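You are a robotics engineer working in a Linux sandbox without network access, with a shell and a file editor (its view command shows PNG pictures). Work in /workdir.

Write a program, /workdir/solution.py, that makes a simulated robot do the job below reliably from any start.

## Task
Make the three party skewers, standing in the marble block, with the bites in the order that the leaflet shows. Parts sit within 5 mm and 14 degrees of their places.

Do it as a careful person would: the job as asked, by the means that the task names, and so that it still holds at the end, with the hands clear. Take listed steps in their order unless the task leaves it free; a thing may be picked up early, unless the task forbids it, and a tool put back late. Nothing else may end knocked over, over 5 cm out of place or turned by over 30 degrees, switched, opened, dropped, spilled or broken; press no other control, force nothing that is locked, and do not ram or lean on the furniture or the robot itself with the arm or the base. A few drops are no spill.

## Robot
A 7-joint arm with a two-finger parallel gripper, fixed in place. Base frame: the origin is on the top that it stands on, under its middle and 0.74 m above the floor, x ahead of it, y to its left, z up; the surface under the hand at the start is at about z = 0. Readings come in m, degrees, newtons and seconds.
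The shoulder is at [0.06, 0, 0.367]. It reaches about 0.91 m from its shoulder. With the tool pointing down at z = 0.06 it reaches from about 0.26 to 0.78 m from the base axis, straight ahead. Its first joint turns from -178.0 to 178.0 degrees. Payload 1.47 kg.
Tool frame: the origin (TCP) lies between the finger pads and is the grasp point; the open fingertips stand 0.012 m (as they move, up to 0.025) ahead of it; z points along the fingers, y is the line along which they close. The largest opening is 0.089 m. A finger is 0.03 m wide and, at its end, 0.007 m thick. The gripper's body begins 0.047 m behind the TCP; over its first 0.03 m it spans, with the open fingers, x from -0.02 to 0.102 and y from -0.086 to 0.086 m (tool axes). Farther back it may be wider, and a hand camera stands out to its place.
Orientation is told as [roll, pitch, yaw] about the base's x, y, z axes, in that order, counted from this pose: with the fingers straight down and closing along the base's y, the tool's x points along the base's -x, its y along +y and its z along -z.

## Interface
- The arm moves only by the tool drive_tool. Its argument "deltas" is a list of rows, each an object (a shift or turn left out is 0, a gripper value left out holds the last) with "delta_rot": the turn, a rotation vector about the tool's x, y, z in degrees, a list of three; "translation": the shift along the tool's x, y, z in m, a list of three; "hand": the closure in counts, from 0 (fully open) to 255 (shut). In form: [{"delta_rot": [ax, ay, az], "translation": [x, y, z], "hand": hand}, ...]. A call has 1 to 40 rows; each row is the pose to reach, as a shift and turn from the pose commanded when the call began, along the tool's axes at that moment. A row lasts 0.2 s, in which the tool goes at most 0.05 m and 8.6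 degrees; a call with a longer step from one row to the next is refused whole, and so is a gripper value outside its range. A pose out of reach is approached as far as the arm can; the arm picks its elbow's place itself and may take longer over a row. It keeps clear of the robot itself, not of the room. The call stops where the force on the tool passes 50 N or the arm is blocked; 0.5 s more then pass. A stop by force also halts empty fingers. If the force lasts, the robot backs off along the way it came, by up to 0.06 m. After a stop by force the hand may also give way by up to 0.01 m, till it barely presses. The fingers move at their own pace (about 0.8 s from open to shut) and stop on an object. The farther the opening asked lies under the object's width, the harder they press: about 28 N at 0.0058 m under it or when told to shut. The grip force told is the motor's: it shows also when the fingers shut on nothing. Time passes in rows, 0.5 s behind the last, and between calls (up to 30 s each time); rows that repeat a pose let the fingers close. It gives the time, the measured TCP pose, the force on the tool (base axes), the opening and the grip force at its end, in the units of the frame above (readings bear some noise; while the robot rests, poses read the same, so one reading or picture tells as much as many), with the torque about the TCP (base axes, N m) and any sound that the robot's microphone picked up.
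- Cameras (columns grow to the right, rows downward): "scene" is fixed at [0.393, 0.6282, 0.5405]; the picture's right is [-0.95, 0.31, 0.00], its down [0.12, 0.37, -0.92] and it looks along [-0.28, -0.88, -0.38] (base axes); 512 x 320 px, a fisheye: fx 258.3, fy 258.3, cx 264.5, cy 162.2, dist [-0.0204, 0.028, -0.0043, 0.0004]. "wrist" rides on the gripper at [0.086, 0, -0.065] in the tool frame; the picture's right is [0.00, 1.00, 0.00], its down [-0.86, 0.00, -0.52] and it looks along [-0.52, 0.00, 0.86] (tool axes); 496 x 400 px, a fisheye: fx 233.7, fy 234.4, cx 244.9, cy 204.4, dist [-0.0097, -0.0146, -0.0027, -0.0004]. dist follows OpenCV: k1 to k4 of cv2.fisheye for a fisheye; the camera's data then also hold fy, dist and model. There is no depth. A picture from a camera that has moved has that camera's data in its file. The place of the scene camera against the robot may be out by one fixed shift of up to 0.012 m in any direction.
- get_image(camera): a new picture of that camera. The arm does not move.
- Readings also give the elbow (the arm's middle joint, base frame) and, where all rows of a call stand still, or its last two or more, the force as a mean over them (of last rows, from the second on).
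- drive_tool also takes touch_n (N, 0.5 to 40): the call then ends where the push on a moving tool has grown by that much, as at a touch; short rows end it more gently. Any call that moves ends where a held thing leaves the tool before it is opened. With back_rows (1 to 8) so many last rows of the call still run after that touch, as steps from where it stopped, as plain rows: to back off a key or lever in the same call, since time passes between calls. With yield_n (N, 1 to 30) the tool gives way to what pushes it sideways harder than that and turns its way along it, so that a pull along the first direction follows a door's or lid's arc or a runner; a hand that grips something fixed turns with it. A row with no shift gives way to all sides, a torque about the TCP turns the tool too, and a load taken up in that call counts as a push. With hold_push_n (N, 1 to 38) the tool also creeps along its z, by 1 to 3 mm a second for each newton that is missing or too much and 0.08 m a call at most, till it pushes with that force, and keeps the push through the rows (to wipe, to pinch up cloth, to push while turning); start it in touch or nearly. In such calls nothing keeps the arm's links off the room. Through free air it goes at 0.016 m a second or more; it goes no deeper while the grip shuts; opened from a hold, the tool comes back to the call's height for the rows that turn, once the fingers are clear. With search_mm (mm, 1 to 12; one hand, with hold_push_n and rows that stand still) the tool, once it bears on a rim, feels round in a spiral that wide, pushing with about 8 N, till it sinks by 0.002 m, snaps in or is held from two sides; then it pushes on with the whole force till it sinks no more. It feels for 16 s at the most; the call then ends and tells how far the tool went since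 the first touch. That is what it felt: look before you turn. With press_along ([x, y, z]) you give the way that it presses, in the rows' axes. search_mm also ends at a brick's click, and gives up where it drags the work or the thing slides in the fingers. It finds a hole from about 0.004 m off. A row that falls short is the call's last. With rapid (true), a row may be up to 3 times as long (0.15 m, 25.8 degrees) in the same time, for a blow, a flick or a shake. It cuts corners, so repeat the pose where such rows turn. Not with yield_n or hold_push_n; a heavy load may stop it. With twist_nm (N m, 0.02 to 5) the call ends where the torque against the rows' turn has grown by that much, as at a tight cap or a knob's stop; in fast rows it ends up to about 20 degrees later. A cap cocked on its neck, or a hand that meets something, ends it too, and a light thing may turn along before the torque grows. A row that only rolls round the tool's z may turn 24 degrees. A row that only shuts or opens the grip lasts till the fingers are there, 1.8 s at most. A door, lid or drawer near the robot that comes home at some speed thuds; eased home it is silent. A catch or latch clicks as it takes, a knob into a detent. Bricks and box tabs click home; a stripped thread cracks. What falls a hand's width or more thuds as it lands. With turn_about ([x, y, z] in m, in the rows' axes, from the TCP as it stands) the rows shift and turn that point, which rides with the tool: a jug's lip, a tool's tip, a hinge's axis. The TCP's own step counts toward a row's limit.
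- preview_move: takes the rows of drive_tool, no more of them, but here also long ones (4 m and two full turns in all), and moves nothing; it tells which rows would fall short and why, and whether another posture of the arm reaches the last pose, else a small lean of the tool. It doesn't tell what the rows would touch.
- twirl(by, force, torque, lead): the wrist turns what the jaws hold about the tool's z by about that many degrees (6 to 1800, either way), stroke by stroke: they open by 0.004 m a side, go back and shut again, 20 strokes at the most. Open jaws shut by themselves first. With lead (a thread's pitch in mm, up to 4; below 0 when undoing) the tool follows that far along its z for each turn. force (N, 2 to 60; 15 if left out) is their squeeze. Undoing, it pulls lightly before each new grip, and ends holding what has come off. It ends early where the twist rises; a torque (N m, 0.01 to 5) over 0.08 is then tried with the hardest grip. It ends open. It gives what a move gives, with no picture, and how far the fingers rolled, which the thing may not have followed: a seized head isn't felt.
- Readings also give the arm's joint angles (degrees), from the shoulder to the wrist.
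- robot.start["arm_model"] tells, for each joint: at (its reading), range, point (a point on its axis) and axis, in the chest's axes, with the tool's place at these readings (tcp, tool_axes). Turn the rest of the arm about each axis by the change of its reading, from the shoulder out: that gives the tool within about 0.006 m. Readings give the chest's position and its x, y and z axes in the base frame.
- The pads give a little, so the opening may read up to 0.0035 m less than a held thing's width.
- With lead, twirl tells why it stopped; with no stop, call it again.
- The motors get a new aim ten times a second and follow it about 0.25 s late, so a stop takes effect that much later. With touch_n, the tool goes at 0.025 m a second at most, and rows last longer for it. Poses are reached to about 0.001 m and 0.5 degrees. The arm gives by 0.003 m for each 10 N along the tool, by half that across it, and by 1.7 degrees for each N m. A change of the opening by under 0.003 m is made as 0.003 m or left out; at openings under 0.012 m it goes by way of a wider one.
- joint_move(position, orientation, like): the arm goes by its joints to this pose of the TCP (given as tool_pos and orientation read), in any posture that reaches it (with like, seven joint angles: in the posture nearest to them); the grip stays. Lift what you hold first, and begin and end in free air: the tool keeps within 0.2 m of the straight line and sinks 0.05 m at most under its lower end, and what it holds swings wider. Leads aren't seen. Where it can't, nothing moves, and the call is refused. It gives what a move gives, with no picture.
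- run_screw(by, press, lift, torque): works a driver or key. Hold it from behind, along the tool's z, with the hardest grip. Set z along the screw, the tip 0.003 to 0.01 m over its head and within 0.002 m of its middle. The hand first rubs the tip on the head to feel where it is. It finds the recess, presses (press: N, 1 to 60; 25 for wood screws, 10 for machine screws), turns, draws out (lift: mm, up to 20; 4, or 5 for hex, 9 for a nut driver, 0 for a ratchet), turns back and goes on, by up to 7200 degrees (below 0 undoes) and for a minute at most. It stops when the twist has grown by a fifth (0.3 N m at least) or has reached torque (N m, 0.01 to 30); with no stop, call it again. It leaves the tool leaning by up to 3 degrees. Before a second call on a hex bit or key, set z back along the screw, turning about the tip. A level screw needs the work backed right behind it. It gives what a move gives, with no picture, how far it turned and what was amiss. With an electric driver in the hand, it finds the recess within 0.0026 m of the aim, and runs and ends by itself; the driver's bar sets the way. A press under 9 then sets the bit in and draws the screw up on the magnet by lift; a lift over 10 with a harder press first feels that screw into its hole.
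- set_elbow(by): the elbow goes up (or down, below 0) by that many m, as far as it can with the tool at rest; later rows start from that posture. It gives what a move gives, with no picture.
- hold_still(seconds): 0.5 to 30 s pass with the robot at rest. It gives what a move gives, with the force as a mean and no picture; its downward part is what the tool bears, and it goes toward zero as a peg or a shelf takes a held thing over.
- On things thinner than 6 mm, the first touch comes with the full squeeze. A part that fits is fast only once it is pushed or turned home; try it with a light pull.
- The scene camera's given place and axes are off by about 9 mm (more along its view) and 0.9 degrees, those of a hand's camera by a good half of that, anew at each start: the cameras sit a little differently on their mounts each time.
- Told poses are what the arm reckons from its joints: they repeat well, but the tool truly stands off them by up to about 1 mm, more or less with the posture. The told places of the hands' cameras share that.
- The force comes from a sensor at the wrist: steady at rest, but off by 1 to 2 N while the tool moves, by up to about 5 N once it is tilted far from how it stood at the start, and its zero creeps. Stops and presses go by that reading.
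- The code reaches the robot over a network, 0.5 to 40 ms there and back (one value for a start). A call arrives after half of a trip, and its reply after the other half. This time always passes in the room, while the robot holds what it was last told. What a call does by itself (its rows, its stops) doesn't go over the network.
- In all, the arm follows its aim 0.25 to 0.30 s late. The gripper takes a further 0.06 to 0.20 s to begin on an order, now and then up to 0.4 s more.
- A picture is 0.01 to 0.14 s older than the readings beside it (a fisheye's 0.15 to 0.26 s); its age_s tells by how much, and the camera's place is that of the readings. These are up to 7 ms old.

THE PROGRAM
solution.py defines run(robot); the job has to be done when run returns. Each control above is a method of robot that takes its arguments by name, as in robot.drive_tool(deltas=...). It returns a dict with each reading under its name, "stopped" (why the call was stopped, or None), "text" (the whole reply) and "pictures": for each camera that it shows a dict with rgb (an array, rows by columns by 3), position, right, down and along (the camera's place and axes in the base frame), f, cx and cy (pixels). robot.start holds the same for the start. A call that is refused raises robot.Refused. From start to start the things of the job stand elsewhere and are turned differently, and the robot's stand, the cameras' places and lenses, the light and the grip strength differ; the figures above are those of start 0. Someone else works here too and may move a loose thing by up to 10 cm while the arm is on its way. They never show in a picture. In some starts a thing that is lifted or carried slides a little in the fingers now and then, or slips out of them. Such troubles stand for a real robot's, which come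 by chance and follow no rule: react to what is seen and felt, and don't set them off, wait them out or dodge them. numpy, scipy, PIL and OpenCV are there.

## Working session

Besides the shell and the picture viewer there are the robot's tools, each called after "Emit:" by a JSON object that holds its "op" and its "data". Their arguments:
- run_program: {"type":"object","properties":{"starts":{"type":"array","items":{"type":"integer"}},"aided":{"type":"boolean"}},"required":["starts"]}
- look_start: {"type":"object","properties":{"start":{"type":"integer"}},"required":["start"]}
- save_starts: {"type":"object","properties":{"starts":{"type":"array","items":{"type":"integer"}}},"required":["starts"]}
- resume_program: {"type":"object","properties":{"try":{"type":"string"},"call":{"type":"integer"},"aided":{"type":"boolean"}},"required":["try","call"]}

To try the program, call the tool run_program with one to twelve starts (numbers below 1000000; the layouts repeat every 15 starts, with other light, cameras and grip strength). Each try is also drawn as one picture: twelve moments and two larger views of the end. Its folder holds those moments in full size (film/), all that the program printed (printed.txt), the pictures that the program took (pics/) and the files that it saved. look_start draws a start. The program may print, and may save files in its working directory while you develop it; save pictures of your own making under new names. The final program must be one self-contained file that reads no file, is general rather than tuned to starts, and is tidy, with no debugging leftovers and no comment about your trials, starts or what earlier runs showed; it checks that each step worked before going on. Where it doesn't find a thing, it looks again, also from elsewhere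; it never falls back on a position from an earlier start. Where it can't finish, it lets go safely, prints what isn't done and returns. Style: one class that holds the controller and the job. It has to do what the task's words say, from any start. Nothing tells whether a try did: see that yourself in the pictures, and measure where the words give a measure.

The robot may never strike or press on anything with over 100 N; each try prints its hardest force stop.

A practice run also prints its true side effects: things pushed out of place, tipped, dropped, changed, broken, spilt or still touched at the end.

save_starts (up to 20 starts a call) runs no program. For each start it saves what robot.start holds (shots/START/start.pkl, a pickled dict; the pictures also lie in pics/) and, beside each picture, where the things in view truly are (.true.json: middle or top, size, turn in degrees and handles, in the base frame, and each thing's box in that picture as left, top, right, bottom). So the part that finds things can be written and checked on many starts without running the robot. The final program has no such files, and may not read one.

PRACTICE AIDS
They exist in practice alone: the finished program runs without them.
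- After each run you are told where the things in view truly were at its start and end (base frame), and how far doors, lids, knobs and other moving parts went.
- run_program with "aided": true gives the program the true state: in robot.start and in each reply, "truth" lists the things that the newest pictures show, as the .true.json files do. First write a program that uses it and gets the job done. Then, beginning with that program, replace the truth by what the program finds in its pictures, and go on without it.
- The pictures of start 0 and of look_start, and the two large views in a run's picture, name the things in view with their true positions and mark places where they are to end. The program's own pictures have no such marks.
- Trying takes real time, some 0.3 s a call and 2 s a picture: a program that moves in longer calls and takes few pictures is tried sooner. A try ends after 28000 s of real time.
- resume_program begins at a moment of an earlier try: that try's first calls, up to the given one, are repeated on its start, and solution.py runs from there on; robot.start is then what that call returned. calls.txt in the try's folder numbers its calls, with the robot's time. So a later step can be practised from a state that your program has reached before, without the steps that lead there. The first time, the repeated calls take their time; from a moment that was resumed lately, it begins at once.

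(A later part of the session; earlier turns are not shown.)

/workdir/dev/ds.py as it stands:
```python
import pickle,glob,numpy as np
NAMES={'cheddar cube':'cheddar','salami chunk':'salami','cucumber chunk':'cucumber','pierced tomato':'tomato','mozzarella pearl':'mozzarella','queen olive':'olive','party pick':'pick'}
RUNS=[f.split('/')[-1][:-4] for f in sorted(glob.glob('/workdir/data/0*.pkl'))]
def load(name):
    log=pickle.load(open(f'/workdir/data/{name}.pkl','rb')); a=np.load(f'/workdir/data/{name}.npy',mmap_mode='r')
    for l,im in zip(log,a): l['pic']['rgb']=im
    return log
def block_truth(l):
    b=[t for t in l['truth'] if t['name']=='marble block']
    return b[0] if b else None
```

```bash
cd /workdir/dev && cat p1.py
```

```text
# Pictures

def project(view, points):
    local = (points - view.eye) @ view.axes
    radius = length(local[..., :2]) + 1e-9
    angle = np.arctan2(radius, local[..., 2])
    bent = angle * np.polyval(view.lens, np.minimum(angle, 1.3) ** 2)
    return local[..., :2] * (bent / radius)[..., None] * view.focus + view.middle


def make_view(picture, mount, hand):
    """A picture with its camera's place, put right by `mount`, and a mask of what the spheres of `hand` leave free."""
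    told = Rotation.from_matrix(np.array([picture["right"], picture["down"], picture["along"]]).T)
    view = Record(eye=picture["position"] + told.apply(mount[:3]), axes=(told * Rotation.from_rotvec(mount[3:])).as_matrix(),
                  focus=np.array([picture["f"], picture["fy"]]), middle=np.array([picture["cx"], picture["cy"]]),
                  lens=[*picture["dist"][::-1], 1], rgb=np.float32(picture["rgb"]))
    height, width = view.rgb.shape[:2]
    view.free = np.zeros((height, width), np.float32)
    cv2.circle(view.free, (width // 2, height // 2), width // 2 - 10, 1, -1)
    view.free[height * 7 // 8:] = 0
    for pixel, sphere in zip(project(view, hand[:, :3]), hand):
        cv2.circle(view.free, np.int32(pixel).tolist(), int(2 + view.focus[0] * sphere[3] / length(sphere[:3] - view.eye)), 0, -1)
    view.edges = [edge_map(view.rgb, blur) for blur in (1.3, 0.5)]
    return view


def edge_map(rgb, blur):
    """Products of the picture's slopes, at twice its size, from which the contrast across any line follows."""
    grey = rgb.mean(2)
    vivid = cv2.resize(2 * rgb - grey[..., None], None, fx=2, fy=2, interpolation=cv2.INTER_CUBIC)
    vivid = cv2.GaussianBlur(vivid, (0, 0), 2 * blur)
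    right, down = (cv2.Scharr(vivid, -1, dx, 1 - dx) * (0.5 + blur) / 16 for dx in (1, 0))
    light = cv2.resize(cv2.GaussianBlur(grey, (0, 0), 4), None, fx=2, fy=2) + 30
    return np.dstack([(right ** 2).sum(2), (down ** 2).sum(2), (right * down).sum(2)]) / light[..., None] ** 2


def sample(image, pixels):
    flat = np.float32(pixels).reshape(-1, pixels.shape[-2], 2)
    return cv2.remap(image, flat, None, cv2.INTER_LINEAR).reshape(pixels.shape[:-1] + image.shape[2:])


def tint(rgb):
    """Redness, yellowness and brightness on scales that the light only shifts."""
    red, green, blue = np.moveaxis(np.log(rgb + 4), -1, 0)
    return np.stack([red - green, green - blue, green], -1)


def patch(centre, axes, half, step):
    """A grid of points on the plane of the first two axes."""
    across, along = (np.arange(-round(h / step), round(h / step) + 1) * step for h in half)
    return centre + across[None, :, None] * axes[:, 0] + along[:, None, None] * axes[:, 1]


def circle(radius, height=0.0, count=24):
    return compass(np.arange(count) * 360 / count) * radius + UP * height


def shape(kind, standing=False):
    """The convex parts of a thing as points, and its sharp rims with the way each faces, in its own axes."""
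    corners = np.array([[1, 1, 0], [-1, 1, 0], [-1, -1, 0], [1, -1, 0]])
    if kind == "block":
        top = corners * BLOCK_HALF + UP * BLOCK_TOP
        holes = [(circle(HOLE_RADIUS, BLOCK_TOP) + AHEAD * HOLE_PITCH * slot, UP) for slot in (-1, 0, 1)]
        return [np.vstack([top, top * FLAT])], [(top, UP)] + holes
    if kind == "tray":
        return [corners * TRAY_HALF + UP * TRAY_RIM], []
    if kind == "holder":
        top = corners * HOLDER_HALF + UP * HOLDER_TOP
        return [np.vstack([top, top * FLAT + UP * TRAY_FLOOR])], [(top, UP)]
    if kind == "leaflet":
        return [(corners + LEFT) * LEAFLET_HALF @ turn(AHEAD, LEAFLET_SLOPE).T], []
    if kind == "pick":
        guard, sunk = GUARD_TOP - PICK_LENGTH / 2, (HOLDER_TOP - TRAY_FLOOR) * standing
        parts = [(0.002, guard, 0.06), (0.009, guard - 0.002, guard), (0.006, sunk - PICK_LENGTH / 2, guard)]
        return [np.vstack([circle(radius, low), circle(radius, high)]) for radius, low, high in parts], []
    radius, half = np.array(SIZES[kind]) / 2
    if kind in ROUND:
        levels = np.sin(np.linspace(-1.1, 1.1, 9))
        rings = [circle(radius * np.sqrt(1 - level ** 2), half * level / levels[-1]) for level in levels]
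    else:
        rings = [(corners * radius if kind == "cheddar" else circle(radius)) + UP * z for z in (-half, half)]
    bore = BORES[kind] / 2
    rims = [(circle(bore, half), UP), (circle(bore, -half), -UP)] + ([] if kind in ROUND else [(rings[0], -UP), (rings[1], UP)])
    return [np.vstack(rings)], rims


def outline(view, thing):
    """Points along the edges that a thing shows, and the pixel and the way across the edge at each."""
    parts, rims = shape(thing.kind, upright(thing))
    loops = []
    for part in parts:
        points = thing.centre + part @ thing.frame.T
        local = (points - view.eye) @ view.axes
        loops.append(points[cv2.convexHull(np.float32(local[:, :2] / np.maximum(local[:, 2:], 0.01)), returnPoints=False)[:, 0]])
    for rim, facing in rims:
        points = thing.centre + rim @ thing.frame.T
        sight = view.eye - points.mean(0)
        if sight @ thing.frame @ facing > 0.15 * length(sight):
            loops.append(points)
    points, ahead = [], []
    for loop in loops:
        loop = np.vstack([loop, loop[:1]])
        run = np.r_[0, np.cumsum(length(np.diff(project(view, loop), axis=0)))]
        stations = np.linspace(0, run[-1], int(np.clip(run[-1] / 2, 12, 90)), endpoint=False)
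        for found, shift in ((points, 0), (ahead, 0.2)):
            found.append(np.stack([np.interp(stations + shift, run, column) for column in loop.T], 1))
    points = np.vstack(points)
    pixels = project(view, points)
    across = (project(view, np.vstack(ahead)) - pixels) @ [[0, 1], [-1, 0]]
    shown = sample(view.free, pixels) > 0.5
    return points[shown], pixels[shown], (across / (length(across)[:, None] + 1e-9))[shown]


def clarity(edges, pixels, across):
    """From 0 to 1, how clear an edge runs through each pixel at right angles to `across`."""
    xx, yy, xy = np.moveaxis(sample(edges, 2 * pixels + 0.5), -1, 0)
    cos, sin = np.moveaxis(np.float32(across), -1, 0)
    power = np.abs(xx * cos ** 2 + yy * sin ** 2 + 2 * xy * cos * sin)
    contrast = np.maximum(np.sqrt(power) - 1.5 * np.sqrt(np.abs(xx + yy - power)) - 0.01, 0)
    return contrast / (contrast + 0.06)


def fit(views, thing, leeway, pull=0.01):
    """The thing, shifted and turned within the rows of `leeway` to where its edges match the pictures best."""
    random, leeway = np.random.default_rng(0), np.array(leeway)
    found = altered(thing, support=0.0)
    leaders = np.zeros((1, len(leeway)))
    for spread, count, sharp, kept in ((1, 2500, 0, 10), (0.2, 800, 0, 3), (0.1, 500, 1, 1), (0.03, 300, 1, 1)):
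        tries = np.resize(leaders, (count, len(leeway))) + spread * random.uniform(-1, 1, (count, len(leeway)))
        marks = []
        for view in views:
            points, pixels, across = outline(view, found)
            if len(points) > 10:
                nudges = leeway[:, None, :3] + np.cross(leeway[:, None, 3:], points - found.centre)
                effect = 100 * (project(view, points + 0.01 * nudges) - pixels)
                marks.append(clarity(view.edges[sharp], pixels + np.tensordot(tries - leaders[0], effect, 1), across))
        if not marks:
            break
        support = np.hstack(marks).mean(1)
        ranks = np.argsort(pull * (tries ** 2).sum(1) - support)
        leaders, found.support = tries[ranks[:kept]], support[ranks[0]]
        found.centre = thing.centre + leaders[0] @ leeway[:, :3]
        found.frame = Rotation.from_rotvec(leaders[0] @ leeway[:, 3:]).as_matrix() @ thing.frame
    return found


def on_table(reach, swing=0.0, rise=0.0):
    """Leeway for a thing that may have been shifted over the table and turned on it."""
    rows = np.diag([reach, reach, rise, 0, 0, np.radians(swing)])
    return rows[rows.any(1)]


def any_way(thing, reach):
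    """Leeway for a thing that may have been shifted and tilted in any direction."""
    tilts = thing.frame.T[:2] * reach / (0.07 if thing.kind == "pick" else 0.02)
    return np.block([[np.eye(3) * reach, np.zeros((3, 3))], [np.zeros((2, 3)), tilts]])


def leeway_of(thing, reach):
    return on_table(reach, 10 if thing.kind == "cheddar" else 0) if upright(thing) else any_way(thing, reach)


def find_block(view, around, reach):
    """The marble block: an oblong that is paler in colour than the table along both its sides."""
    step, guesses = 0.003, []
    grid = patch(around * FLAT + UP * BLOCK_TOP, np.eye(3), (reach + 0.11,) * 2, step)
    pixels = project(view, grid)
    free, colour = sample(view.free, pixels), tint(sample(view.rgb, pixels))
    warmth = colour[..., :2].sum(2)
    veins = np.minimum(np.abs(colour[..., 2] - cv2.blur(colour[..., 2], (5, 5))), 0.1)
    offsets = patch(np.zeros(3), np.eye(3), (0.13, 0.13), step)
    for heading in range(0, 180, 5):
        along, across, _ = np.moveaxis(offsets @ turn(UP, heading), -1, 0)
        means = []
        for image, region in ((warmth, (np.abs(along) < 0.1) & (np.abs(across) < 0.034)),
                              (warmth, (np.abs(along) < 0.09) & (np.abs(across - 0.06) < 0.018)),
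                              (warmth, (np.abs(along) < 0.09) & (np.abs(across + 0.06) < 0.018)),
                              (veins, (np.abs(along) < 0.1) & (np.abs(across) < 0.034))):
            seen = cv2.filter2D(free, -1, np.float32(region / region.sum()), borderType=cv2.BORDER_CONSTANT)
            total = cv2.filter2D(free * image, -1, np.float32(region / region.sum()), borderType=cv2.BORDER_CONSTANT)
            means.append(np.where(seen > 0.5, total / (seen + 1e-6), np.nan))
        score = np.nan_to_num(np.minimum(means[1], means[2]) - means[0] + 2 * means[3], nan=-1)
        guesses.append((score.max(), heading, grid.reshape(-1, 3)[score.argmax()] * FLAT))
    _, heading, centre = max(guesses, key=lambda guess: guess[0])
    block = Record(kind="block", centre=centre, frame=turn(UP, heading))
    return fit([view], fit([view], block, on_table(0.03, 5)), on_table(0.008, 3, 0.012))


def veins_of(view, block, margin=0.0):
    """The fine pattern of light and dark on the block's top and a margin round it."""
    pixels = project(view, patch(block.centre * FLAT + UP * BLOCK_TOP, block.frame, BLOCK_HALF[:2] + margin, VEIN_STEP))
    light = tint(sample(view.rgb, pixels))[..., 2]
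    return np.tanh(12 * (cv2.GaussianBlur(light, (0, 0), 1) - cv2.GaussianBlur(light, (0, 0), 4))) * sample(view.free, pixels)


def match_block(view, block, veins, reach, swing):
    """The block, shifted and turned to where the picture shows its known veins best."""
    guesses = []
    for frame in turn(UP, np.arange(-swing, swing + 1, 2)) @ block.frame:
        scores = cv2.matchTemplate(veins_of(view, altered(block, frame=frame), reach), veins, cv2.TM_CCORR_NORMED)
        down, right = (np.unravel_index(scores.argmax(), scores.shape) - (np.array(scores.shape) - 1) / 2) * VEIN_STEP
        guesses.append(altered(block, centre=block.centre + frame @ [right, down, 0], frame=frame, likeness=scores.max()))
    return max(guesses, key=lambda guess: guess.likeness)


def solve_mount(views, sightings):
    """The camera's true place on the hand and the block's on the table, and how far each sighting is off them, in pixels."""
    marks = patch(UP * BLOCK_TOP, np.eye(3), (0.09, 0.03), 0.03).reshape(-1, 3)[::2]
    seen = np.array([project(view, block.centre + marks @ block.frame.T) for view, block in zip(views, sightings)])

    def misses(guess):
        points = guess[6:9] * FLAT + marks @ turn(UP, guess[8]).T
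        return np.array([project(mounted(view, guess[:6]), points) for view in views]) - seen

    middling = sightings[len(sightings) // 2]
    guess = np.r_[np.zeros(6), middling.centre[:2], heading_of(middling.frame[:, 0])]
    for scale in (8, 1):
        guess = least_squares(lambda x: np.r_[misses(x).ravel(), x[:3] / 0.02, x[3:6] / 0.04], guess,
                              loss="cauchy", f_scale=scale, x_scale="jac").x
    return guess[:6], Record(kind="block", centre=guess[6:9] * FLAT, frame=turn(UP, guess[8])), length(misses(guess)).mean(1)


def mounted(view, mount):
    return altered(view, eye=view.eye + view.axes @ mount[:3], axes=view.axes @ Rotation.from_rotvec(mount[3:]).as_matrix())




def read_recipe(view, leaflet):
    """How badly each order of four bites fits each skewer in the leaflet's drawing of the finished block."""
    step, face = 0.0005, leaflet.frame @ turn(AHEAD, LEAFLET_SLOPE)
    pixels = project(view, patch(leaflet.centre + face @ (LEAFLET_HALF * LEFT), face, LEAFLET_HALF[:2], step))
    free, ink = sample(view.free, pixels), sample(view.rgb, pixels)
    ink /= cv2.blur(cv2.morphologyEx(cv2.blur(ink, (9, 9)), cv2.MORPH_CLOSE, np.ones((101, 101))), (41, 41)) + 1
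    right, up, _ = np.moveaxis(patch(np.zeros(3), np.eye(3), (0.05, 0.05), step), -1, 0)
    up = up + DRAWN_SLANT * right
    drawn = (np.abs(right) < 0.044) & (np.abs(up) < 0.011)
    around = (np.abs(right) < 0.05) & (np.abs(up) < 0.016) & ~drawn
    stacks = (np.abs(wrap(right, DRAWN_SCALE * HOLE_PITCH)) < 0.004) & (np.abs(right) < 0.04) & (np.abs(up - 0.027) < 0.015)
    dark, vivid = np.clip(1 - ink.max(2), 0, 0.7), np.ptp(ink, axis=2)
    means = [cv2.filter2D(image * free, -1, np.float32(region / region.sum()), borderType=cv2.BORDER_CONSTANT)
             for image, region in ((dark, drawn), (dark, around), (vivid, stacks), (1, stacks | drawn))]
    score = (means[0] - means[1] + means[2]) * (means[3] > 0.99)
    row, column = np.unravel_index(score.argmax(), score.shape)
    heights = DRAWN_SCALE * np.array([[SIZES[kind][1] for kind in order] for order in ORDERS]) + 0.0004
    levels = (heights.cumsum(1)[..., None] - heights[..., None] * [0.35, 0.5, 0.65]).reshape(len(ORDERS), -1)
    printed = np.repeat([[PRINTED[kind] for kind in order] for order in ORDERS], 3, 1)
    ink, costs = cv2.blur(ink, (11, 1)), []
    for offset in np.array([-1, 0, 1]) * DRAWN_SCALE * HOLE_PITCH:
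        rows = row + (0.0112 + levels - DRAWN_SLANT * offset) / step + np.arange(-2, 3)[:, None, None]
        seen = sample(ink, np.stack([np.full_like(rows, column + offset / step), rows], -1))
        costs.append(length(np.sqrt(seen) - np.sqrt(printed)).mean(2).min(0))
    return np.array(costs) if score.max() > 0.55 else None


def best_recipe(costs):
    """The three orders that fit best and use every kind of bite twice, and by how much they beat the next."""
    fits = []
    for picks in product(*costs.argsort(1)[:, :25]):
        orders = [ORDERS[k] for k in picks]
        if sorted(sum(orders, ())) == sorted(2 * list(PRINTED)):
            fits.append((costs[range(3), picks].sum(), orders))
    fits = sorted(fits) + [(costs.min(1).sum() + 0.1, None)] * 2
    return fits[0][1], fits[1][0] - fits[0][0]


def find_trays(view, block):
    """The trays near the block, oblongs bluer than the table round it, and their colour, which serves as white."""
    step, trays = 0.006, []
    grid = patch(block.centre + UP * TRAY_RIM, np.eye(3), (0.55, 0.55), step)
    pixels = project(view, grid)
    free, colour = sample(view.free, pixels), tint(sample(view.rgb, pixels))
    beside = (np.abs((grid - block.centre) @ block.frame) < BLOCK_HALF + [0.03, 0.08, 1]).all(2)
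    colour -= np.median(colour[beside & (free > 0.5)], 0)
    blue = free * (np.clip(2.2 - length(colour[..., :2] - TRAY_TINT) / 0.1, 0, 1) * (colour[..., 2] > -0.5) - 0.4)
    offsets, scores = patch(np.zeros(3), np.eye(3), (0.21, 0.21), step), []
    for heading in range(0, 180, 6):
        beyond = (np.abs(offsets @ turn(UP, heading)) - TRAY_HALF)[..., :2].max(2)
        inside, ring = beyond < 0, (beyond > 0) & (beyond < 0.025)
        scores.append(cv2.filter2D(blue, -1, np.float32(inside / inside.sum() - ring / ring.sum()), borderType=cv2.BORDER_CONSTANT))
    scores = np.array(scores)
    for _ in range(2):
        heading, row, column = np.unravel_index(scores.argmax(), scores.shape)
        tray = Record(kind="tray", centre=grid[row, column] - UP * TRAY_RIM, frame=turn(UP, 6 * heading))
        tray = fit([view], fit([view], tray, on_table(0.02, 5)), on_table(0.006, 2, 0.008))
        inner = project(view, patch(tray.centre, tray.frame, TRAY_HALF[:2] * 0.9, 0.01))
        shown = sample(view.free, inner) > 0.5
        if scores.max() > 0.35 and tray.support > 0.45 and shown.mean() > 0.65:
            tray.centre, tray.colour = tray.centre * FLAT, np.median(tint(sample(view.rgb, inner))[shown], 0)
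            trays.append(tray)
        scores[:, length(grid - grid[row, column]) < 0.25] = -1
    return trays


def colour_misfit(view, centre, white):
    """For each kind of bite, how unlike it the spot round `centre` is in hue, depth of colour and paleness."""
    spot = project(view, centre + np.vstack([circle(radius) for radius in (0.005, 0.007, 0.009)]))
    ring = project(view, centre + circle(0.028))
    light = np.median(sample(view.rgb, ring)[:, 1]) + 4
    red, green, blue = ((sample(view.rgb, spot) + 4) / light / np.exp([white[0], 0, -white[1]])).T ** 2.2
    chroma = np.array([np.percentile(red - green, 65), np.percentile(green - blue, 65)])
    seen = np.array([heading_of(chroma), np.log(length(chroma) + 0.01), np.median(blue)])
    misfits = {kind: length((seen - [hue, np.log(depth), pale]) / [8, 0.3, 0.25]) for kind, (hue, depth, pale) in COLOURS.items()}
    hue, depth, pale = CUCUMBER_RIND
    misfits["cucumber"] = min(misfits["cucumber"], length((seen - [hue, np.log(depth), pale]) / [16, 0.4, 0.06]))
    return misfits


def find_spots(view, reach):
    """Places on the table where something of a bite's size differs in colour from all that is round it."""
    step, sight = 0.002, view.axes[:, 2]
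    grid = patch(view.eye + sight * (0.016 - view.eye[2]) / sight[2], np.eye(3), (reach, reach), step)
    pixels = project(view, grid)
    free, colour = sample(view.free, pixels), tint(sample(view.rgb, pixels)) * np.float32([2, 2, 0.8])
    free *= length(grid - view.eye) < 1.6 * view.eye[2]
    inner, outer = cv2.GaussianBlur(colour, (0, 0), 0.005 / step), cv2.GaussianBlur(colour, (0, 0), 0.003 / step)
    contrast = np.sort([length(inner - np.roll(outer, np.int32(np.round(shift[:2] / step)), (0, 1))) for shift in circle(0.024, count=10)], 0)[1]
    contrast = cv2.GaussianBlur(contrast, (0, 0), 1.5) * cv2.erode(free, np.ones((21, 21)))
    peaks = (contrast > 0.13) & (contrast == cv2.dilate(contrast, np.ones((15, 15))))
    return grid[peaks]


def bore_shade(views, bite, bores):
    """For many directions of a bite's bore, how much darker its mouth looks in the pictures than the food round it."""
    frames, shade = leaning(bores), 0.0
    for view in views:
        facing = bores @ (view.eye - bite.centre) / length(view.eye - bite.centre)
        mouths = bite.centre + bores * np.sign(facing)[:, None] * SIZES[bite.kind][1] / 2
        inner, outer = (project(view, mouths[:, None] + circle(radius, count=12) @ frames.swapaxes(1, 2)) for radius in (0.0015, 0.006))
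        dark, light = (np.log(sample(view.rgb, ring)[..., :2].max(2) + 4) for ring in (inner, outer))
        weight = np.clip(np.abs(facing) / 0.3 - 1, 0, 1) * sample(view.free, inner).min(1)
        shade = shade + weight * np.tanh(2 * (np.percentile(light, 30, axis=1) - dark.mean(1)))
    return shade


def find_attitude(views, bite):
    """A bite that may have tipped over, with the attitude that pictures from several sides show."""
    for reach in (0.008, 0.003):
        bite = fit(views, bite, on_table(reach, 0, reach))
    bores = np.concatenate([turn(UP, np.arange(0, 360, 8)) @ turn(LEFT, lean) @ UP for lean in range(2, 100, 8)])
    shades, frames, guesses = bore_shade(views, bite, bores), [bite.frame], []
    for _ in range(3):
        frames.append(leaning(bores[shades.argmax()]))
        shades[np.abs(bores @ frames[-1][:, 2]) > 0.9] = -np.inf
    for frame in frames:
        guess = altered(bite, frame=frame)
        for reach in (0.004, 0.002):
            guess = fit(views, guess, any_way(guess, reach))
        guess.shade = bore_shade(views, guess, guess.frame[None, :, 2])[0]
        guesses.append(guess)
    return max(guesses, key=lambda guess: guess.support + 0.2 * guess.shade)


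def ridge(left, middle, right):
    """From 0 to 1, how much a colour stands out from those on both sides of it."""
    left, right = (middle - left) * np.float32([1.5, 1.5, 1]), (middle - right) * np.float32([1.5, 1.5, 1])
    strength = np.maximum(np.sqrt(np.maximum((left * right).sum(-1), 0)) - length(left - right) / 4 - 0.03, 0)
    return strength / (strength + 0.08)


def find_streaks(view, grid, screens):
    """Thin straight streaks of about a pick's length over a square grid, each as its middle and direction."""
    pixels, size, streaks = project(view, grid), len(grid), []
    hidden = distance_from(screens, grid[::6, ::6] + (view.eye - grid[::6, ::6]) * np.linspace(0, 0.6, 12)[:, None, None, None]).min(0) < 0.004
    flat = np.dstack([tint(sample(view.rgb, pixels)), sample(view.free, pixels) * cv2.resize(np.float32(~hidden), (size, size))])
    for heading in range(0, 180, 4):
        spin = cv2.getRotationMatrix2D((size // 2, size // 2), heading, 1)
        turned = cv2.blur(cv2.warpAffine(flat, spin, (size, size)), (7, 1))
        sides = [np.roll(turned, shift, 0) for shift in (-4, 0, 4)]
        line = cv2.blur(ridge(*(side[..., :3] for side in sides)) * sides[0][..., 3] * sides[2][..., 3], (45, 1))
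        line -= 0.7 * cv2.dilate(np.maximum(np.roll(line, 80, 1), np.roll(line, -80, 1)), np.ones((5, 1)))
        for row, column in np.argwhere((line > 0.15) & (line == cv2.dilate(line, np.ones((15, 41))))):
            offset = np.array([column - size // 2, row - size // 2, 0]) * length(grid[0, 1] - grid[0, 0])
            streaks.append((line[row, column], grid[size // 2, size // 2] + turn(UP, heading) @ offset, compass(heading)))
    kept = []
    for _, middle, along in sorted(streaks, key=lambda streak: -streak[0]):
        if len(kept) < 12 and all(length(middle - other) > 0.02 for other, _ in kept):
            kept.append((middle, along))
    return kept


def pick_support(views, feet, rods, white):
    """For many picks, given by their handles' ends and directions, how clearly the pictures show rod and brown handle."""
    marks = []
    for start, end, radius in ((0.05, 0.135, 0.002), (0.004, 0.034, 0.006)):
        points = feet[:, None] + rods[:, None] * np.linspace(start, end, 10)[:, None]
        total, count = 0.0, 0.0
        for view in views:
            side, distance = np.cross(rods, feet - view.eye)[:, None], length(points - view.eye)
            shift = side * ((radius + 0.01 * distance) / length(side))[..., None]
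            pixels = [project(view, points + shift * k) for k in (-1, 0, 1)]
            colours = [tint(sample(view.rgb, spot)) - white for spot in pixels]
            brown = np.clip((colours[1][..., 0] - 0.2) / 0.15, 0, 1)
            shown = sample(view.free, pixels[1]) * (length(side) > 0.25 * distance)
            total = total + (shown * (brown * (0.3 + ridge(*colours)) if marks else (1 - brown / 2) * ridge(*colours))).sum(1)
            count = count + shown.sum(1)
        marks.append(total / np.maximum(count, 15))
    return marks[0] * marks[1]


def floor_height(floors, points):
    """How high the top lies that a thing at each of these points would rest on."""
    return np.max([np.zeros(points.shape[:-1])] + [floor[1][2] * (distance_from([floor], points * FLAT) <= 0) for floor in floors], 0)


def find_pick(views, around, white, floors, sockets, screens, earlier=()):
    """The likeliest pick that stands, leans or lies round a place, clear of the screens."""
    feet = patch(around * FLAT, np.eye(3), (0.2, 0.2), 0.0025).reshape(-1, 3)
    feet = feet[length((feet[:, None] - sockets) * FLAT).min(1) > 0.008]
    feet = np.vstack([feet + UP * floor_height(floors, feet)[:, None], sockets])
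    groups = [(feet, np.tile(UP, (len(feet), 1)))]
    for view in views:
        for middle, along in find_streaks(view, patch(around * FLAT + UP * 0.012, np.eye(3), (0.27, 0.27), 0.0015), screens):
            sights = middle + along * np.arange(-0.13, 0.13, 0.004)[:, None] - view.eye
            feet = view.eye + sights * ((floor_height(floors, view.eye + sights) + 0.006 - view.eye[2]) / sights[:, 2])[:, None]
            upward = np.cross(along, np.cross(view.eye - middle, along))
            rises = np.sin(np.radians([-5, 0, 5, 11, 18, 26, 34, 43]))[:, None] * upward / upward[2]
            rods = np.concatenate([rises + way * along * np.sqrt(np.maximum(1 - length(rises) ** 2, 0))[:, None] for way in (1, -1)])
            groups.append((np.repeat(feet, len(rods), 0), np.tile(rods / length(rods)[:, None], (len(feet), 1))))
    guesses = []
    for feet, rods in groups:
        centres = feet + rods * PICK_LENGTH / 2
        guards, tips = feet + rods * GUARD_TOP, feet + rods * PICK_LENGTH
        possible = (guards[:, 2] > floor_height(floors, guards) + 0.007) & (tips[:, 2] > floor_height(floors, tips))
        apart = distance_from(screens, centres + rods * np.array([-0.05, -0.01, 0.03])[:, None, None]).max(0) > 0.006
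        marks = pick_support(views, feet, rods, white) * apart * possible
        best = marks.argmax()
        guesses.append(Record(kind="pick", centre=centres[best], frame=leaning(rods[best]), likeness=marks[best]))
    guesses = sorted(guesses, key=lambda pick: -pick.likeness)[:4] + list(earlier)
    guesses = [fit(views, fit(views, pick, leeway_of(pick, 0.006)), leeway_of(pick, 0.002)) for pick in guesses]
    for pick in guesses:
        rod = pick.frame[None, :, 2]
        pick.likeness = pick_support(views, pick.centre - rod * PICK_LENGTH / 2, rod, white)[0]
    return max(guesses, key=lambda pick: pick.support + pick.likeness)


def find_holder(views, trays):
    """The picks' holder: the brownest strip that runs across a tray."""
    guesses = []
    for view, tray in product(views, trays):
        grid = patch(tray.centre + UP * HOLDER_TOP, tray.frame, (HOLDER_HALF[0], TRAY_HALF[1] - 0.02), 0.002)
        pixels = project(view, grid)
        brown = sample(view.free, pixels) * (tint(sample(view.rgb, pixels)) - tray.colour)[..., :2].min(2).clip(0, 0.4)
        strips = np.convolve(brown.mean(1), np.ones(15) / 15, "same")
        guesses.append((strips.max(), grid[strips.argmax()].mean(0) * FLAT, tray.frame))
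    _, centre, frame = max(guesses, key=lambda guess: guess[0])
    return fit(views, Record(kind="holder", centre=centre, frame=frame), on_table(0.012, 3))
```

```bash
cd /workdir/dev && cat tail.py tail_dev.py x_slip.py brief.py rep2.py lg.py; ls ../runs | tail -20
```

```text
def run(robot):
    SkewerMaker(robot).work()


import pickle, time, builtins, sys, traceback
OUT=open('out.txt','w')
def note(*a): builtins.print(*a, file=OUT, flush=True)
def print(*a): builtins.print(*a); note('>>', *a)
np.set_printoptions(precision=4, suppress=True, linewidth=200)
NAMES={'cheddar cube':'cheddar','salami chunk':'salami','cucumber chunk':'cucumber','pierced tomato':'tomato','mozzarella pearl':'mozzarella','queen olive':'olive','party pick':'pick','marble block':'block'}
mm=lambda v: np.round(np.array(v)*1000,1)
_fit=fit
def fit(views, thing, leeway, pull=0.01):
    f=_fit(views, thing, leeway, pull); who=sys._getframe(1).f_code.co_name
    if views and who in ('confirm','check_load','block_stays','sees_in_place','note_picks','find_block_again','take_stock','inspect_pick'):
        T=[t for t in getattr(views[-1],'truth',None) or [] if NAMES.get(t['name'])==thing.kind]
        t=min(T,key=lambda t:length(t['centre']-f.centre),default=None)
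        note('    fit',who,thing.kind,len(views),'sup %.2f'%f.support,'shift',mm(f.centre-thing.centre),*(['err',mm(f.centre-t['centre']+UP*0.016*(thing.kind=='block')),t['tilt']] if t else []))
    return f
_solve=solve_mount
def solve_mount(*a):
    r=_solve(*a); note('  mount',mm(r[0][:3]),np.degrees(r[0][3:]).round(2),r[2].round(2)); return r
class Spy:
    def __init__(self, robot): self._r=robot; self.truth=None; self.calls=0
    def __getattr__(self, name):
        f=getattr(self._r,name)
        if name in('start','Refused'): return f
        def call(**k):
            try: r=f(**k)
            except self._r.Refused as e:
                note('   !! REFUSED',name,e,k if name=='joint_move' else ''); raise
            self.calls+=1
            if name=='get_image': self.truth=r.get('truth'); self.pic=r['pictures']['wrist']
            elif 'tool_pos' in r:
                self.last={a:b for a,b in r.items() if a not in('pictures','truth')}
                heard=[l for l in r['text'].split('\n') if 'heard' in l]
                if heard or r.get('stopped'): note('   !!',self.calls,r['clock'],(r.get('stopped') or '')[:60],heard,r['tool_pos'],r['ft_force'],r['grip_width'],r['gripper_force'])
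            return r
        return call
class Logged(SkewerMaker):
    def look(self):
        v=SkewerMaker.look(self); v.truth=self.robot.truth; f=sys._getframe(1)
        while f.f_code.co_name in('look_at','look_round') or f.f_code.co_name.startswith('<'): f=f.f_back
        pic=dict(self.robot.pic); pic['rgb']=cv2.imencode('.png',pic['rgb'])[1]
        cp=lambda r: r and Record(**vars(r))
        self.log.append(dict(tag=f.f_code.co_name,pic=pic,truth=v.truth,last=self.robot.last,mount=self.mount,white=self.white,veins=self.veins if f.f_code.co_name=='read_leaflet' else None,block=cp(self.block),held=cp(self.held),leaflet=cp(self.leaflet),holder=cp(self.holder),trays=self.trays,loose=[cp(t) for t in self.loose],skewers=[list(s) for s in self.skewers],call=self.robot.calls))
        note('  look',len(self.log)-1,f.f_code.co_name,'call',self.robot.calls,'t',self.robot.last['clock'],'J',self.joints.round())
        return v
    def plan_grasp(self, thing, *a):
        p=SkewerMaker.plan_grasp(self, thing, *a); note('  plan',thing.kind,thing.centre,p and (p.tilt,'lean %.0f'%np.degrees(np.arcsin(p.axes[2,0])),mm(p.grip),round(float(p.cost),1))); return p
    def err(self,b,truth):
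        T=[t for t in truth or [] if NAMES.get(t['name'])==b.kind]; t=min(T,key=lambda t:length(t['centre']-b.centre),default=None)
        return (b.kind,b.centre,'like %.2f sup %.2f lean %.0f'%(b.likeness,b.support,np.degrees(np.arccos(min(1,b.frame[2,2])))),'err',t and mm(b.centre-t['centre']),t and t['tilt'])
    def note_bites(self, view, *a):
        n=len(self.loose); d=SkewerMaker.note_bites(self, view, *a)
        for b in self.loose[n:]: note('    new',*self.err(b,view.truth))
        for b in d[:3]: note('    doubt',*self.err(b,view.truth))
        return d
    def stray_pick(self, views, *a):
        p=SkewerMaker.stray_pick(self, views, *a); note('    stray',len(views),*self.err(p,views[-1].truth)); return p
    def inspect(self, thing):
        v=SkewerMaker.inspect(self, thing); note('   inspected',v and len(v),*self.err(thing,self.robot.truth),*(['shade %.2f'%bore_shade(v,thing,thing.frame[None,:,2])[0]] if v and thing.kind!='pick' else [])); return v
    def set_opening(self,w):
        SkewerMaker.set_opening(self,w)
        if sys._getframe(1).f_code.co_name=='take' and self.grip_force>0.5 or w in SQUEEZES.values(): note('   grip',w,self.opening,self.grip_force)
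    def set_down(self):
        note('  SET DOWN'); SkewerMaker.set_down(self)
    def advance(self, kind, slot):
        note('STEP',kind,slot,self.attempt); return SkewerMaker.advance(self, kind, slot)
def run(robot):
    m=Logged(Spy(robot)); m.log=[]
    try: m.work()
    except Exception: note(traceback.format_exc()); raise
    finally: pickle.dump(m.log, open('log.pkl','wb')); note('END',m.robot.last['clock'],'cpu',time.process_time())

class Slipper(Logged):
    """Test harness: opens the fingers in mid-carry, as a slip would."""
    def travel(self, goal):
        if self.held and sys._getframe(1).f_code.co_name=='place' and self.attempt==0 and self.held.kind in KINDS and self.rng.random()<CHANCE:
            stops=self.route(goal); pts=[self.joints]+stops; u=self.rng.uniform(0.0,0.8)*len(stops); k=int(u)
            for j in stops[:k]: self.swing(j)
            self.swing(pts[k]+(pts[k+1]-pts[k])*(u-k))
            d=self.forward(pts[k+1][None])[0][0]-self.tcp; d=d/length(d)*min(self.rng.uniform(0,0.02),length(d)/5)
            c=int(255*(1-(SIZES[self.held.kind][0]+0.008)/FULL_OPENING)); w=self.held.squeeze
            self.read(self.robot.drive_tool(deltas=[dict(translation=(self.aim_axes.T@d*k).tolist(),hand=c) for k in range(1,5)])); self.aim,self.aim_axes=self.tcp,self.axes
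            note('DROP',self.held.kind,self.tcp); SkewerMaker.set_opening(self,w); self.read(self.robot.hold_still(seconds=1)); self.feel_grip()
        Logged.travel(self, goal)
    def empty_hand(self): raise SystemExit
def run(robot):
    m=Slipper(Spy(robot)); m.log=[]; m.rng=np.random.default_rng(int(abs(m.tcp[0])*1e5))
    try: m.work()
    except SystemExit: print('ABORT')
    except Exception: note(traceback.format_exc()); raise
    finally: pickle.dump(m.log, open('log.pkl','wb')); note('END',m.robot.last['clock'],'cpu',time.process_time())
KINDS=list(SIZES); CHANCE=0.7; ATTEMPTS=6
def print(*a): note('>>',*a); a[0].startswith('Setb') or builtins.print(*a)
import sys,glob,re
T=open(glob.glob('/workdir/runs/%s/out.txt'%sys.argv[1])[0]).read().split('\n')
a,b=int(sys.argv[2]),int(sys.argv[3]); looks=[]
for i,l in enumerate(T[a:b],a):
    s=l.strip()
    if s.startswith('look'): looks.append(s.split()[1]); tag=s.split()[2]; call=s.split()[4]; continue
    if s.startswith('fit') and len(sys.argv)<5 or s.startswith('doubt') and len(sys.argv)<6 or 'changed by as' in s: continue
    if looks: print('   looks',looks[0],'-',looks[-1],tag,'call',call); looks=[]
    print(i,re.sub(r' +',' ',s).replace('array','')[:170])
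import sys,glob,re
for d in sorted(glob.glob('/workdir/runs/%s*'%sys.argv[1])):
    try: T=open(d+'/out.txt').read().split('\n')
    except FileNotFoundError: continue
    print('==',d.split('/')[-1],T[-2][:40],end=''); last=''
    for i,l in enumerate(T):
        s=l.strip(); w=s.split()
        if s.startswith('STEP') and w[3]=='0': step=s; fresh=True
        if s.startswith('DROP') or s.startswith('>> Setback') and fresh:
            print('\n',i,step[5:-2],'DROP' if s.startswith('DROP') else s[12:60],end=': '); fresh=False; skip=s.startswith('DROP'); continue
        if s.startswith('inspected') and 'None' not in w[1]: last='%s/%s'%(re.search(r'lean (\d+)',s).group(1),re.search(r'err (\[.*?\]|None) (\w+)',s).group(2))
        if s.startswith('plan') and not fresh: print('<%s %s>'%(last,re.sub(r'.*?\] ','',s,count=1).replace('array','').replace(' ','')),end=' ')
        if s.startswith('SET DOWN'): print('SETDOWN',end=' ')
        if s.startswith('>> Setback'):
            if not skip: print('[%d %s]'%(i,re.sub(r'the (%s) '%'|'.join('pick cheddar salami cucumber tomato mozzarella olive'.split()),'',s[12:70])),end=' ')
            skip=False
        if 'REFUSED' in s or 'Error' in s or 'blocked' in s or 'passed' in s: print('{%s}'%s[:70],end=' ')
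    print()
from vv import *
import glob
def load(run):
    L=pickle.load(open(glob.glob('/workdir/runs/%s/log.pkl'%run)[0],'rb'))
    return L
def W(l,mount=None):
    p,R=pose(l); h=hand_spheres(l['last']['grip_width']); h=h[h[:,0]<0.04]; h[:,:3]=p+h[:,:3]@R.T
    pic=dict(l['pic']); pic['position']=np.array(pic['position']); pic['rgb']=cv2.imdecode(pic['rgb'],1)
    v=make_view(pic,l['mount'] if mount is None else mount,h); v.truth=l['truth']; return v
exec(open('/workdir/dev/p2.py').read()+open('/workdir/dev/p3.py').read())
_ST=pickle.load(open('/workdir/shots/0/start.pkl','rb'))
def maker(l):
    m=SkewerMaker(Record(start=_ST))
    for k in('mount','white','block','leaflet','holder','trays','skewers'): setattr(m,k,l[k])
    m.loose=list(l['loose']); m.read(l['last']); return m
021_start206
021_start207
021_start208
021_start209
021_start210
021_start211
022_start211
023_start202
023_start208
023_start211
024_start201
024_start208
025_start201
025_start203
025_start204
025_start205
026_start203
026_start205
026_start206
026_start207
```

```bash
cd /workdir/dev && python rep2.py 026 | sed 's/{!! REF[^}]*}/R/g' | cut -c1-900
```

```text
== 026_start203 END 1296.7 cpu 328.023020175
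 47 pick 0 DROP: <84/85 None> [91 cannot be reached] <84/85 (-114,'lean-30',([38.4,0.,9.6]),65.9)> [121 has to be taken another way] SETDOWN <85/85 (-115,'lean-30',([38.2,-0.,0.6]),33.5)> [189 has to be taken another way] SETDOWN <85/85 (65,'lean-20',([-7.3,0.,22.5]),24.6)> R 
 239 pick 1 DROP: <84/85 (74,'lean-10',([-40.3,0.,26.8]),17.5)> 
 288 pick 2 DROP: [299 is not on its seat] <85/85 (-115,'lean-30',([38.1,0.,-2.7]),33.2)> [329 has to be taken another way] SETDOWN <84/85 (-104,'lean-20',([40.7,-0.,4.7]),30.7)> [399 has to be taken another way] SETDOWN <84/85 (-114,'lean-30',([38.3,-0.,-0.3]),32.4)> [431 has to be taken another way] SETDOWN <85/85 (-115,'lean-30',([38.1,-0.,-0.1]),33.0)> [463 has to be taken another way] 
== 026_start205 END 1245.2 cpu 152.27837455
 46 pick 0 DROP: <0/1 (0,'lean0',([0.,0.,57.]),0.2)> [65 is not in the fingers] <0/0 (0,'lean0',([0.,0.,57.]),1.4)> 
 101 pick 1 the pick is not in the fingers: <0/1 (0,'lean0',([0.,0.,57.]),0.3)> 
 154 cucumber 0 DROP: <0/0 (30,'lean30',([-7.,0.,22.5]),4.3)> 
 205 cheddar 2 DROP: 
 222 mozzarella 0 DROP: <75/103 (45,'lean-30',([7.,0.,18.4]),10.0)> 
 283 salami 2 DROP: <0/0 (38,'lean38',([-7.,0.,23.4]),7.0)> 
 320 tomato 0 DROP: [331 is not on its seat] <76/103 (-38,'lean38',([-7.,0.,18.7]),9.9)> 
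 410 olive 0 DROP: [421 is not on its seat] <78/99 (67,'lean-10',([-11.,0.,23.3]),45.7)> 
 464 tomato 1 DROP: <51/131 (None,'lean50',([-7.,0.,19.]),43.8)> [490 has to be taken another way] SETDOWN <74/103 (36,'lean-38',([7.,0.,19.2]),9.7)> 
 526 olive 2 DROP: [537 is not on its seat] <82/81 (72,'lean-10',([-7.,0.,22.4]),40.1)> 
== 026_start206 END 1226.2 cpu 337.334770804
 46 pick 0 DROP: <95/97 None> [66 cannot be reached] <96/97 None> [89 cannot be reached] <0/0 (10,'lean10',([-7.3,0.,56.4]),1.7)> 
 157 pick 1 the pick cannot be reached: <96/97 None> [191 cannot be reached] <95/97 None> [234 cannot be reached] <96/97 None> [318 cannot be reached] <95/97 None> [360 cannot be reached] <97/97 None> [399 cannot be reached] 
== 026_start207 END 2420.0 cpu 490.909500467
 47 pick 0 DROP: <0/0 (0,'lean0',([0.,0.,57.]),0.1)> [79 is not in the fingers] <0/0 (0,'lean0',([0.,0.,57.]),0.8)> 
 128 pick 1 DROP: <84/85 (84,'lean0',([-8.,0.,15.8]),27.7)> 
 177 pick 2 DROP: <84/83 (46,'lean-38',([-30.,-0.,44.4]),14.9)> R R R R [224 does not go in] SETDOWN [227 there is no free way] SETDOWN [230 there is no free way] SETDOWN <84/85 (46,'lean-38',([-30.5,-0.,48.5]),15.5)> 
 281 cucumber 0 DROP: [292 is not on its seat] <0/180 (-30,'lean-30',([7.,0.,22.5]),13.4)> 
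 325 salami 1 DROP: <0/0 (-10,'lean-10',([2.4,0.,20.9]),13.4)> 
 360 cheddar 2 DROP: <90/90 (None,'lean-30',([7.,0.,18.3]),43.0)> [386 has to be taken another way] SETDOWN <90/90 (-40,'lean50',([-7.,0.,19.8]),14.6)> 
 430 mozzarella 0 DROP: <0/0 (30,'lean30',([-7.,0.,19.]),4.1)> 
 463 cheddar 1 the cheddar is not in the fingers: <0/0 (-30,'lean-30',([7.,0.,20.2]),6.5)> 
 513 tomato 0 DROP: [524 is not on its seat] <99/77 (None,'lean-20',([4.8,0.,17.3]),43.9)> [550 has to be taken another way] SETDOWN <102/77 (40,'lean-38',([7.,0.,17.8]),10.7)> 
 617 cucumber 1 DROP: <0/180 (-30,'lean-30',([7.,0.,22.5]),5.8)> 
 650 mozzarella 2 DROP: <0/180 (30,'lean30',([-7.,0.,19.]),2.9)> 
 685 olive 0 DROP: <0/0 (30,'lean30',([-7.,0.,19.6]),1.7)> 
 748 olive 2 the olive cannot be reached: [783 no olive is in sight] [814 no olive is in sight] <90/99 None> [861 cannot be reached] [890 no olive is in sight] [928 no olive is in sight] 
```

```bash
cd /workdir/dev && cat vv.py | head -60; cat ed.py
```

```text
import sys; sys.path.insert(0,'/workdir/dev')
exec(open('/workdir/dev/p0.py').read()+open('/workdir/dev/p1.py').read())
from ds import *
from mont import mont
import time
np.set_printoptions(precision=2,suppress=True,linewidth=200)
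def pose(l):
    r=l['last']; return np.array(r['tool_pos']),Rotation.from_euler('xyz',r['orientation'],degrees=True).as_matrix()@TOOL_DOWN
def V(l,mount=np.zeros(6)):
    p,R=pose(l); h=hand_spheres(l['last']['grip_width']); h=h[h[:,0]<0.04]; h[:,:3]=p+h[:,:3]@R.T
    pic=dict(l['pic']); pic['position']=np.array(pic['position']); return make_view(pic,mount,h)
def draw(v,things,scale=1.0,crop=None,mask=False):
    im=np.uint8(v.rgb[:,:,::-1]).copy()
    if mask: im[v.free<.5]=im[v.free<.5]//2+np.uint8([100,0,100])
    o=np.zeros(2)
    if crop is not None:
        o=np.clip(np.int32(project(v,things[0].centre))-crop//2,0,[496-crop,400-crop]); im=im[o[1]:o[1]+crop,o[0]:o[0]+crop]
    im=cv2.resize(im,None,fx=scale,fy=scale,interpolation=cv2.INTER_CUBIC)
    for t,c in zip(things,[(0,255,0)]+[(255,0,255)]*30):
        for p in outline(v,t)[1]: cv2.circle(im,np.int32((p-o+.5)*scale).tolist(),1 if scale>2 else 0,c,-1)
    return im
def label(im,s): cv2.putText(im,s,(2,12),0,0.42,(0,255,255),1); return im
def show(ims,cols): cv2.imwrite('/workdir/v/m.png',mont(ims,cols))
import os
MOUNTS=pickle.load(open('/workdir/data/mounts.p','rb')) if os.path.exists('/workdir/data/mounts.p') else {}
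RUNS=[r for r in RUNS if not r.startswith('013')]
def thing_of(t):
    k=NAMES.get(t['name'],'block'); c=np.array(t['centre'],float)
    if k=='block': c=c*FLAT
    elif c[2]<0.02: c[2]=0.004+SIZES[k][1]/2
    return Record(kind=k,centre=c,frame=turn(UP,t['yaw']))
def nearest(l,kind,p):
    c=[t for t in l['truth'] if NAMES.get(t['name'])==kind]
    return min(c,key=lambda t:length(np.array(t['centre'])-p),default=None)
def pmap(f,items):
    import multiprocessing as mp
    cv2.setNumThreads(1)
    with mp.Pool(2) as p: return p.map(f,items,1)
SEEN=None
class F:
    def __init__(s,n): s.n=n; s.t=open(n).read()
    def __enter__(s): return s
    def __exit__(s,e,*a):
        if e is None: open(s.n,'w').write(s.t)
    def sub(s,a,b,new):
        assert s.t.count(a)==1,(a,s.t.count(a)); i=s.t.index(a); j=s.t.index(b,i) if b else len(s.t); s.t=s.t[:i]+new+s.t[j:]
    def rep(s,a,b):
        assert s.t.count(a)==1,(a,s.t.count(a)); s.t=s.t.replace(a,b)
```

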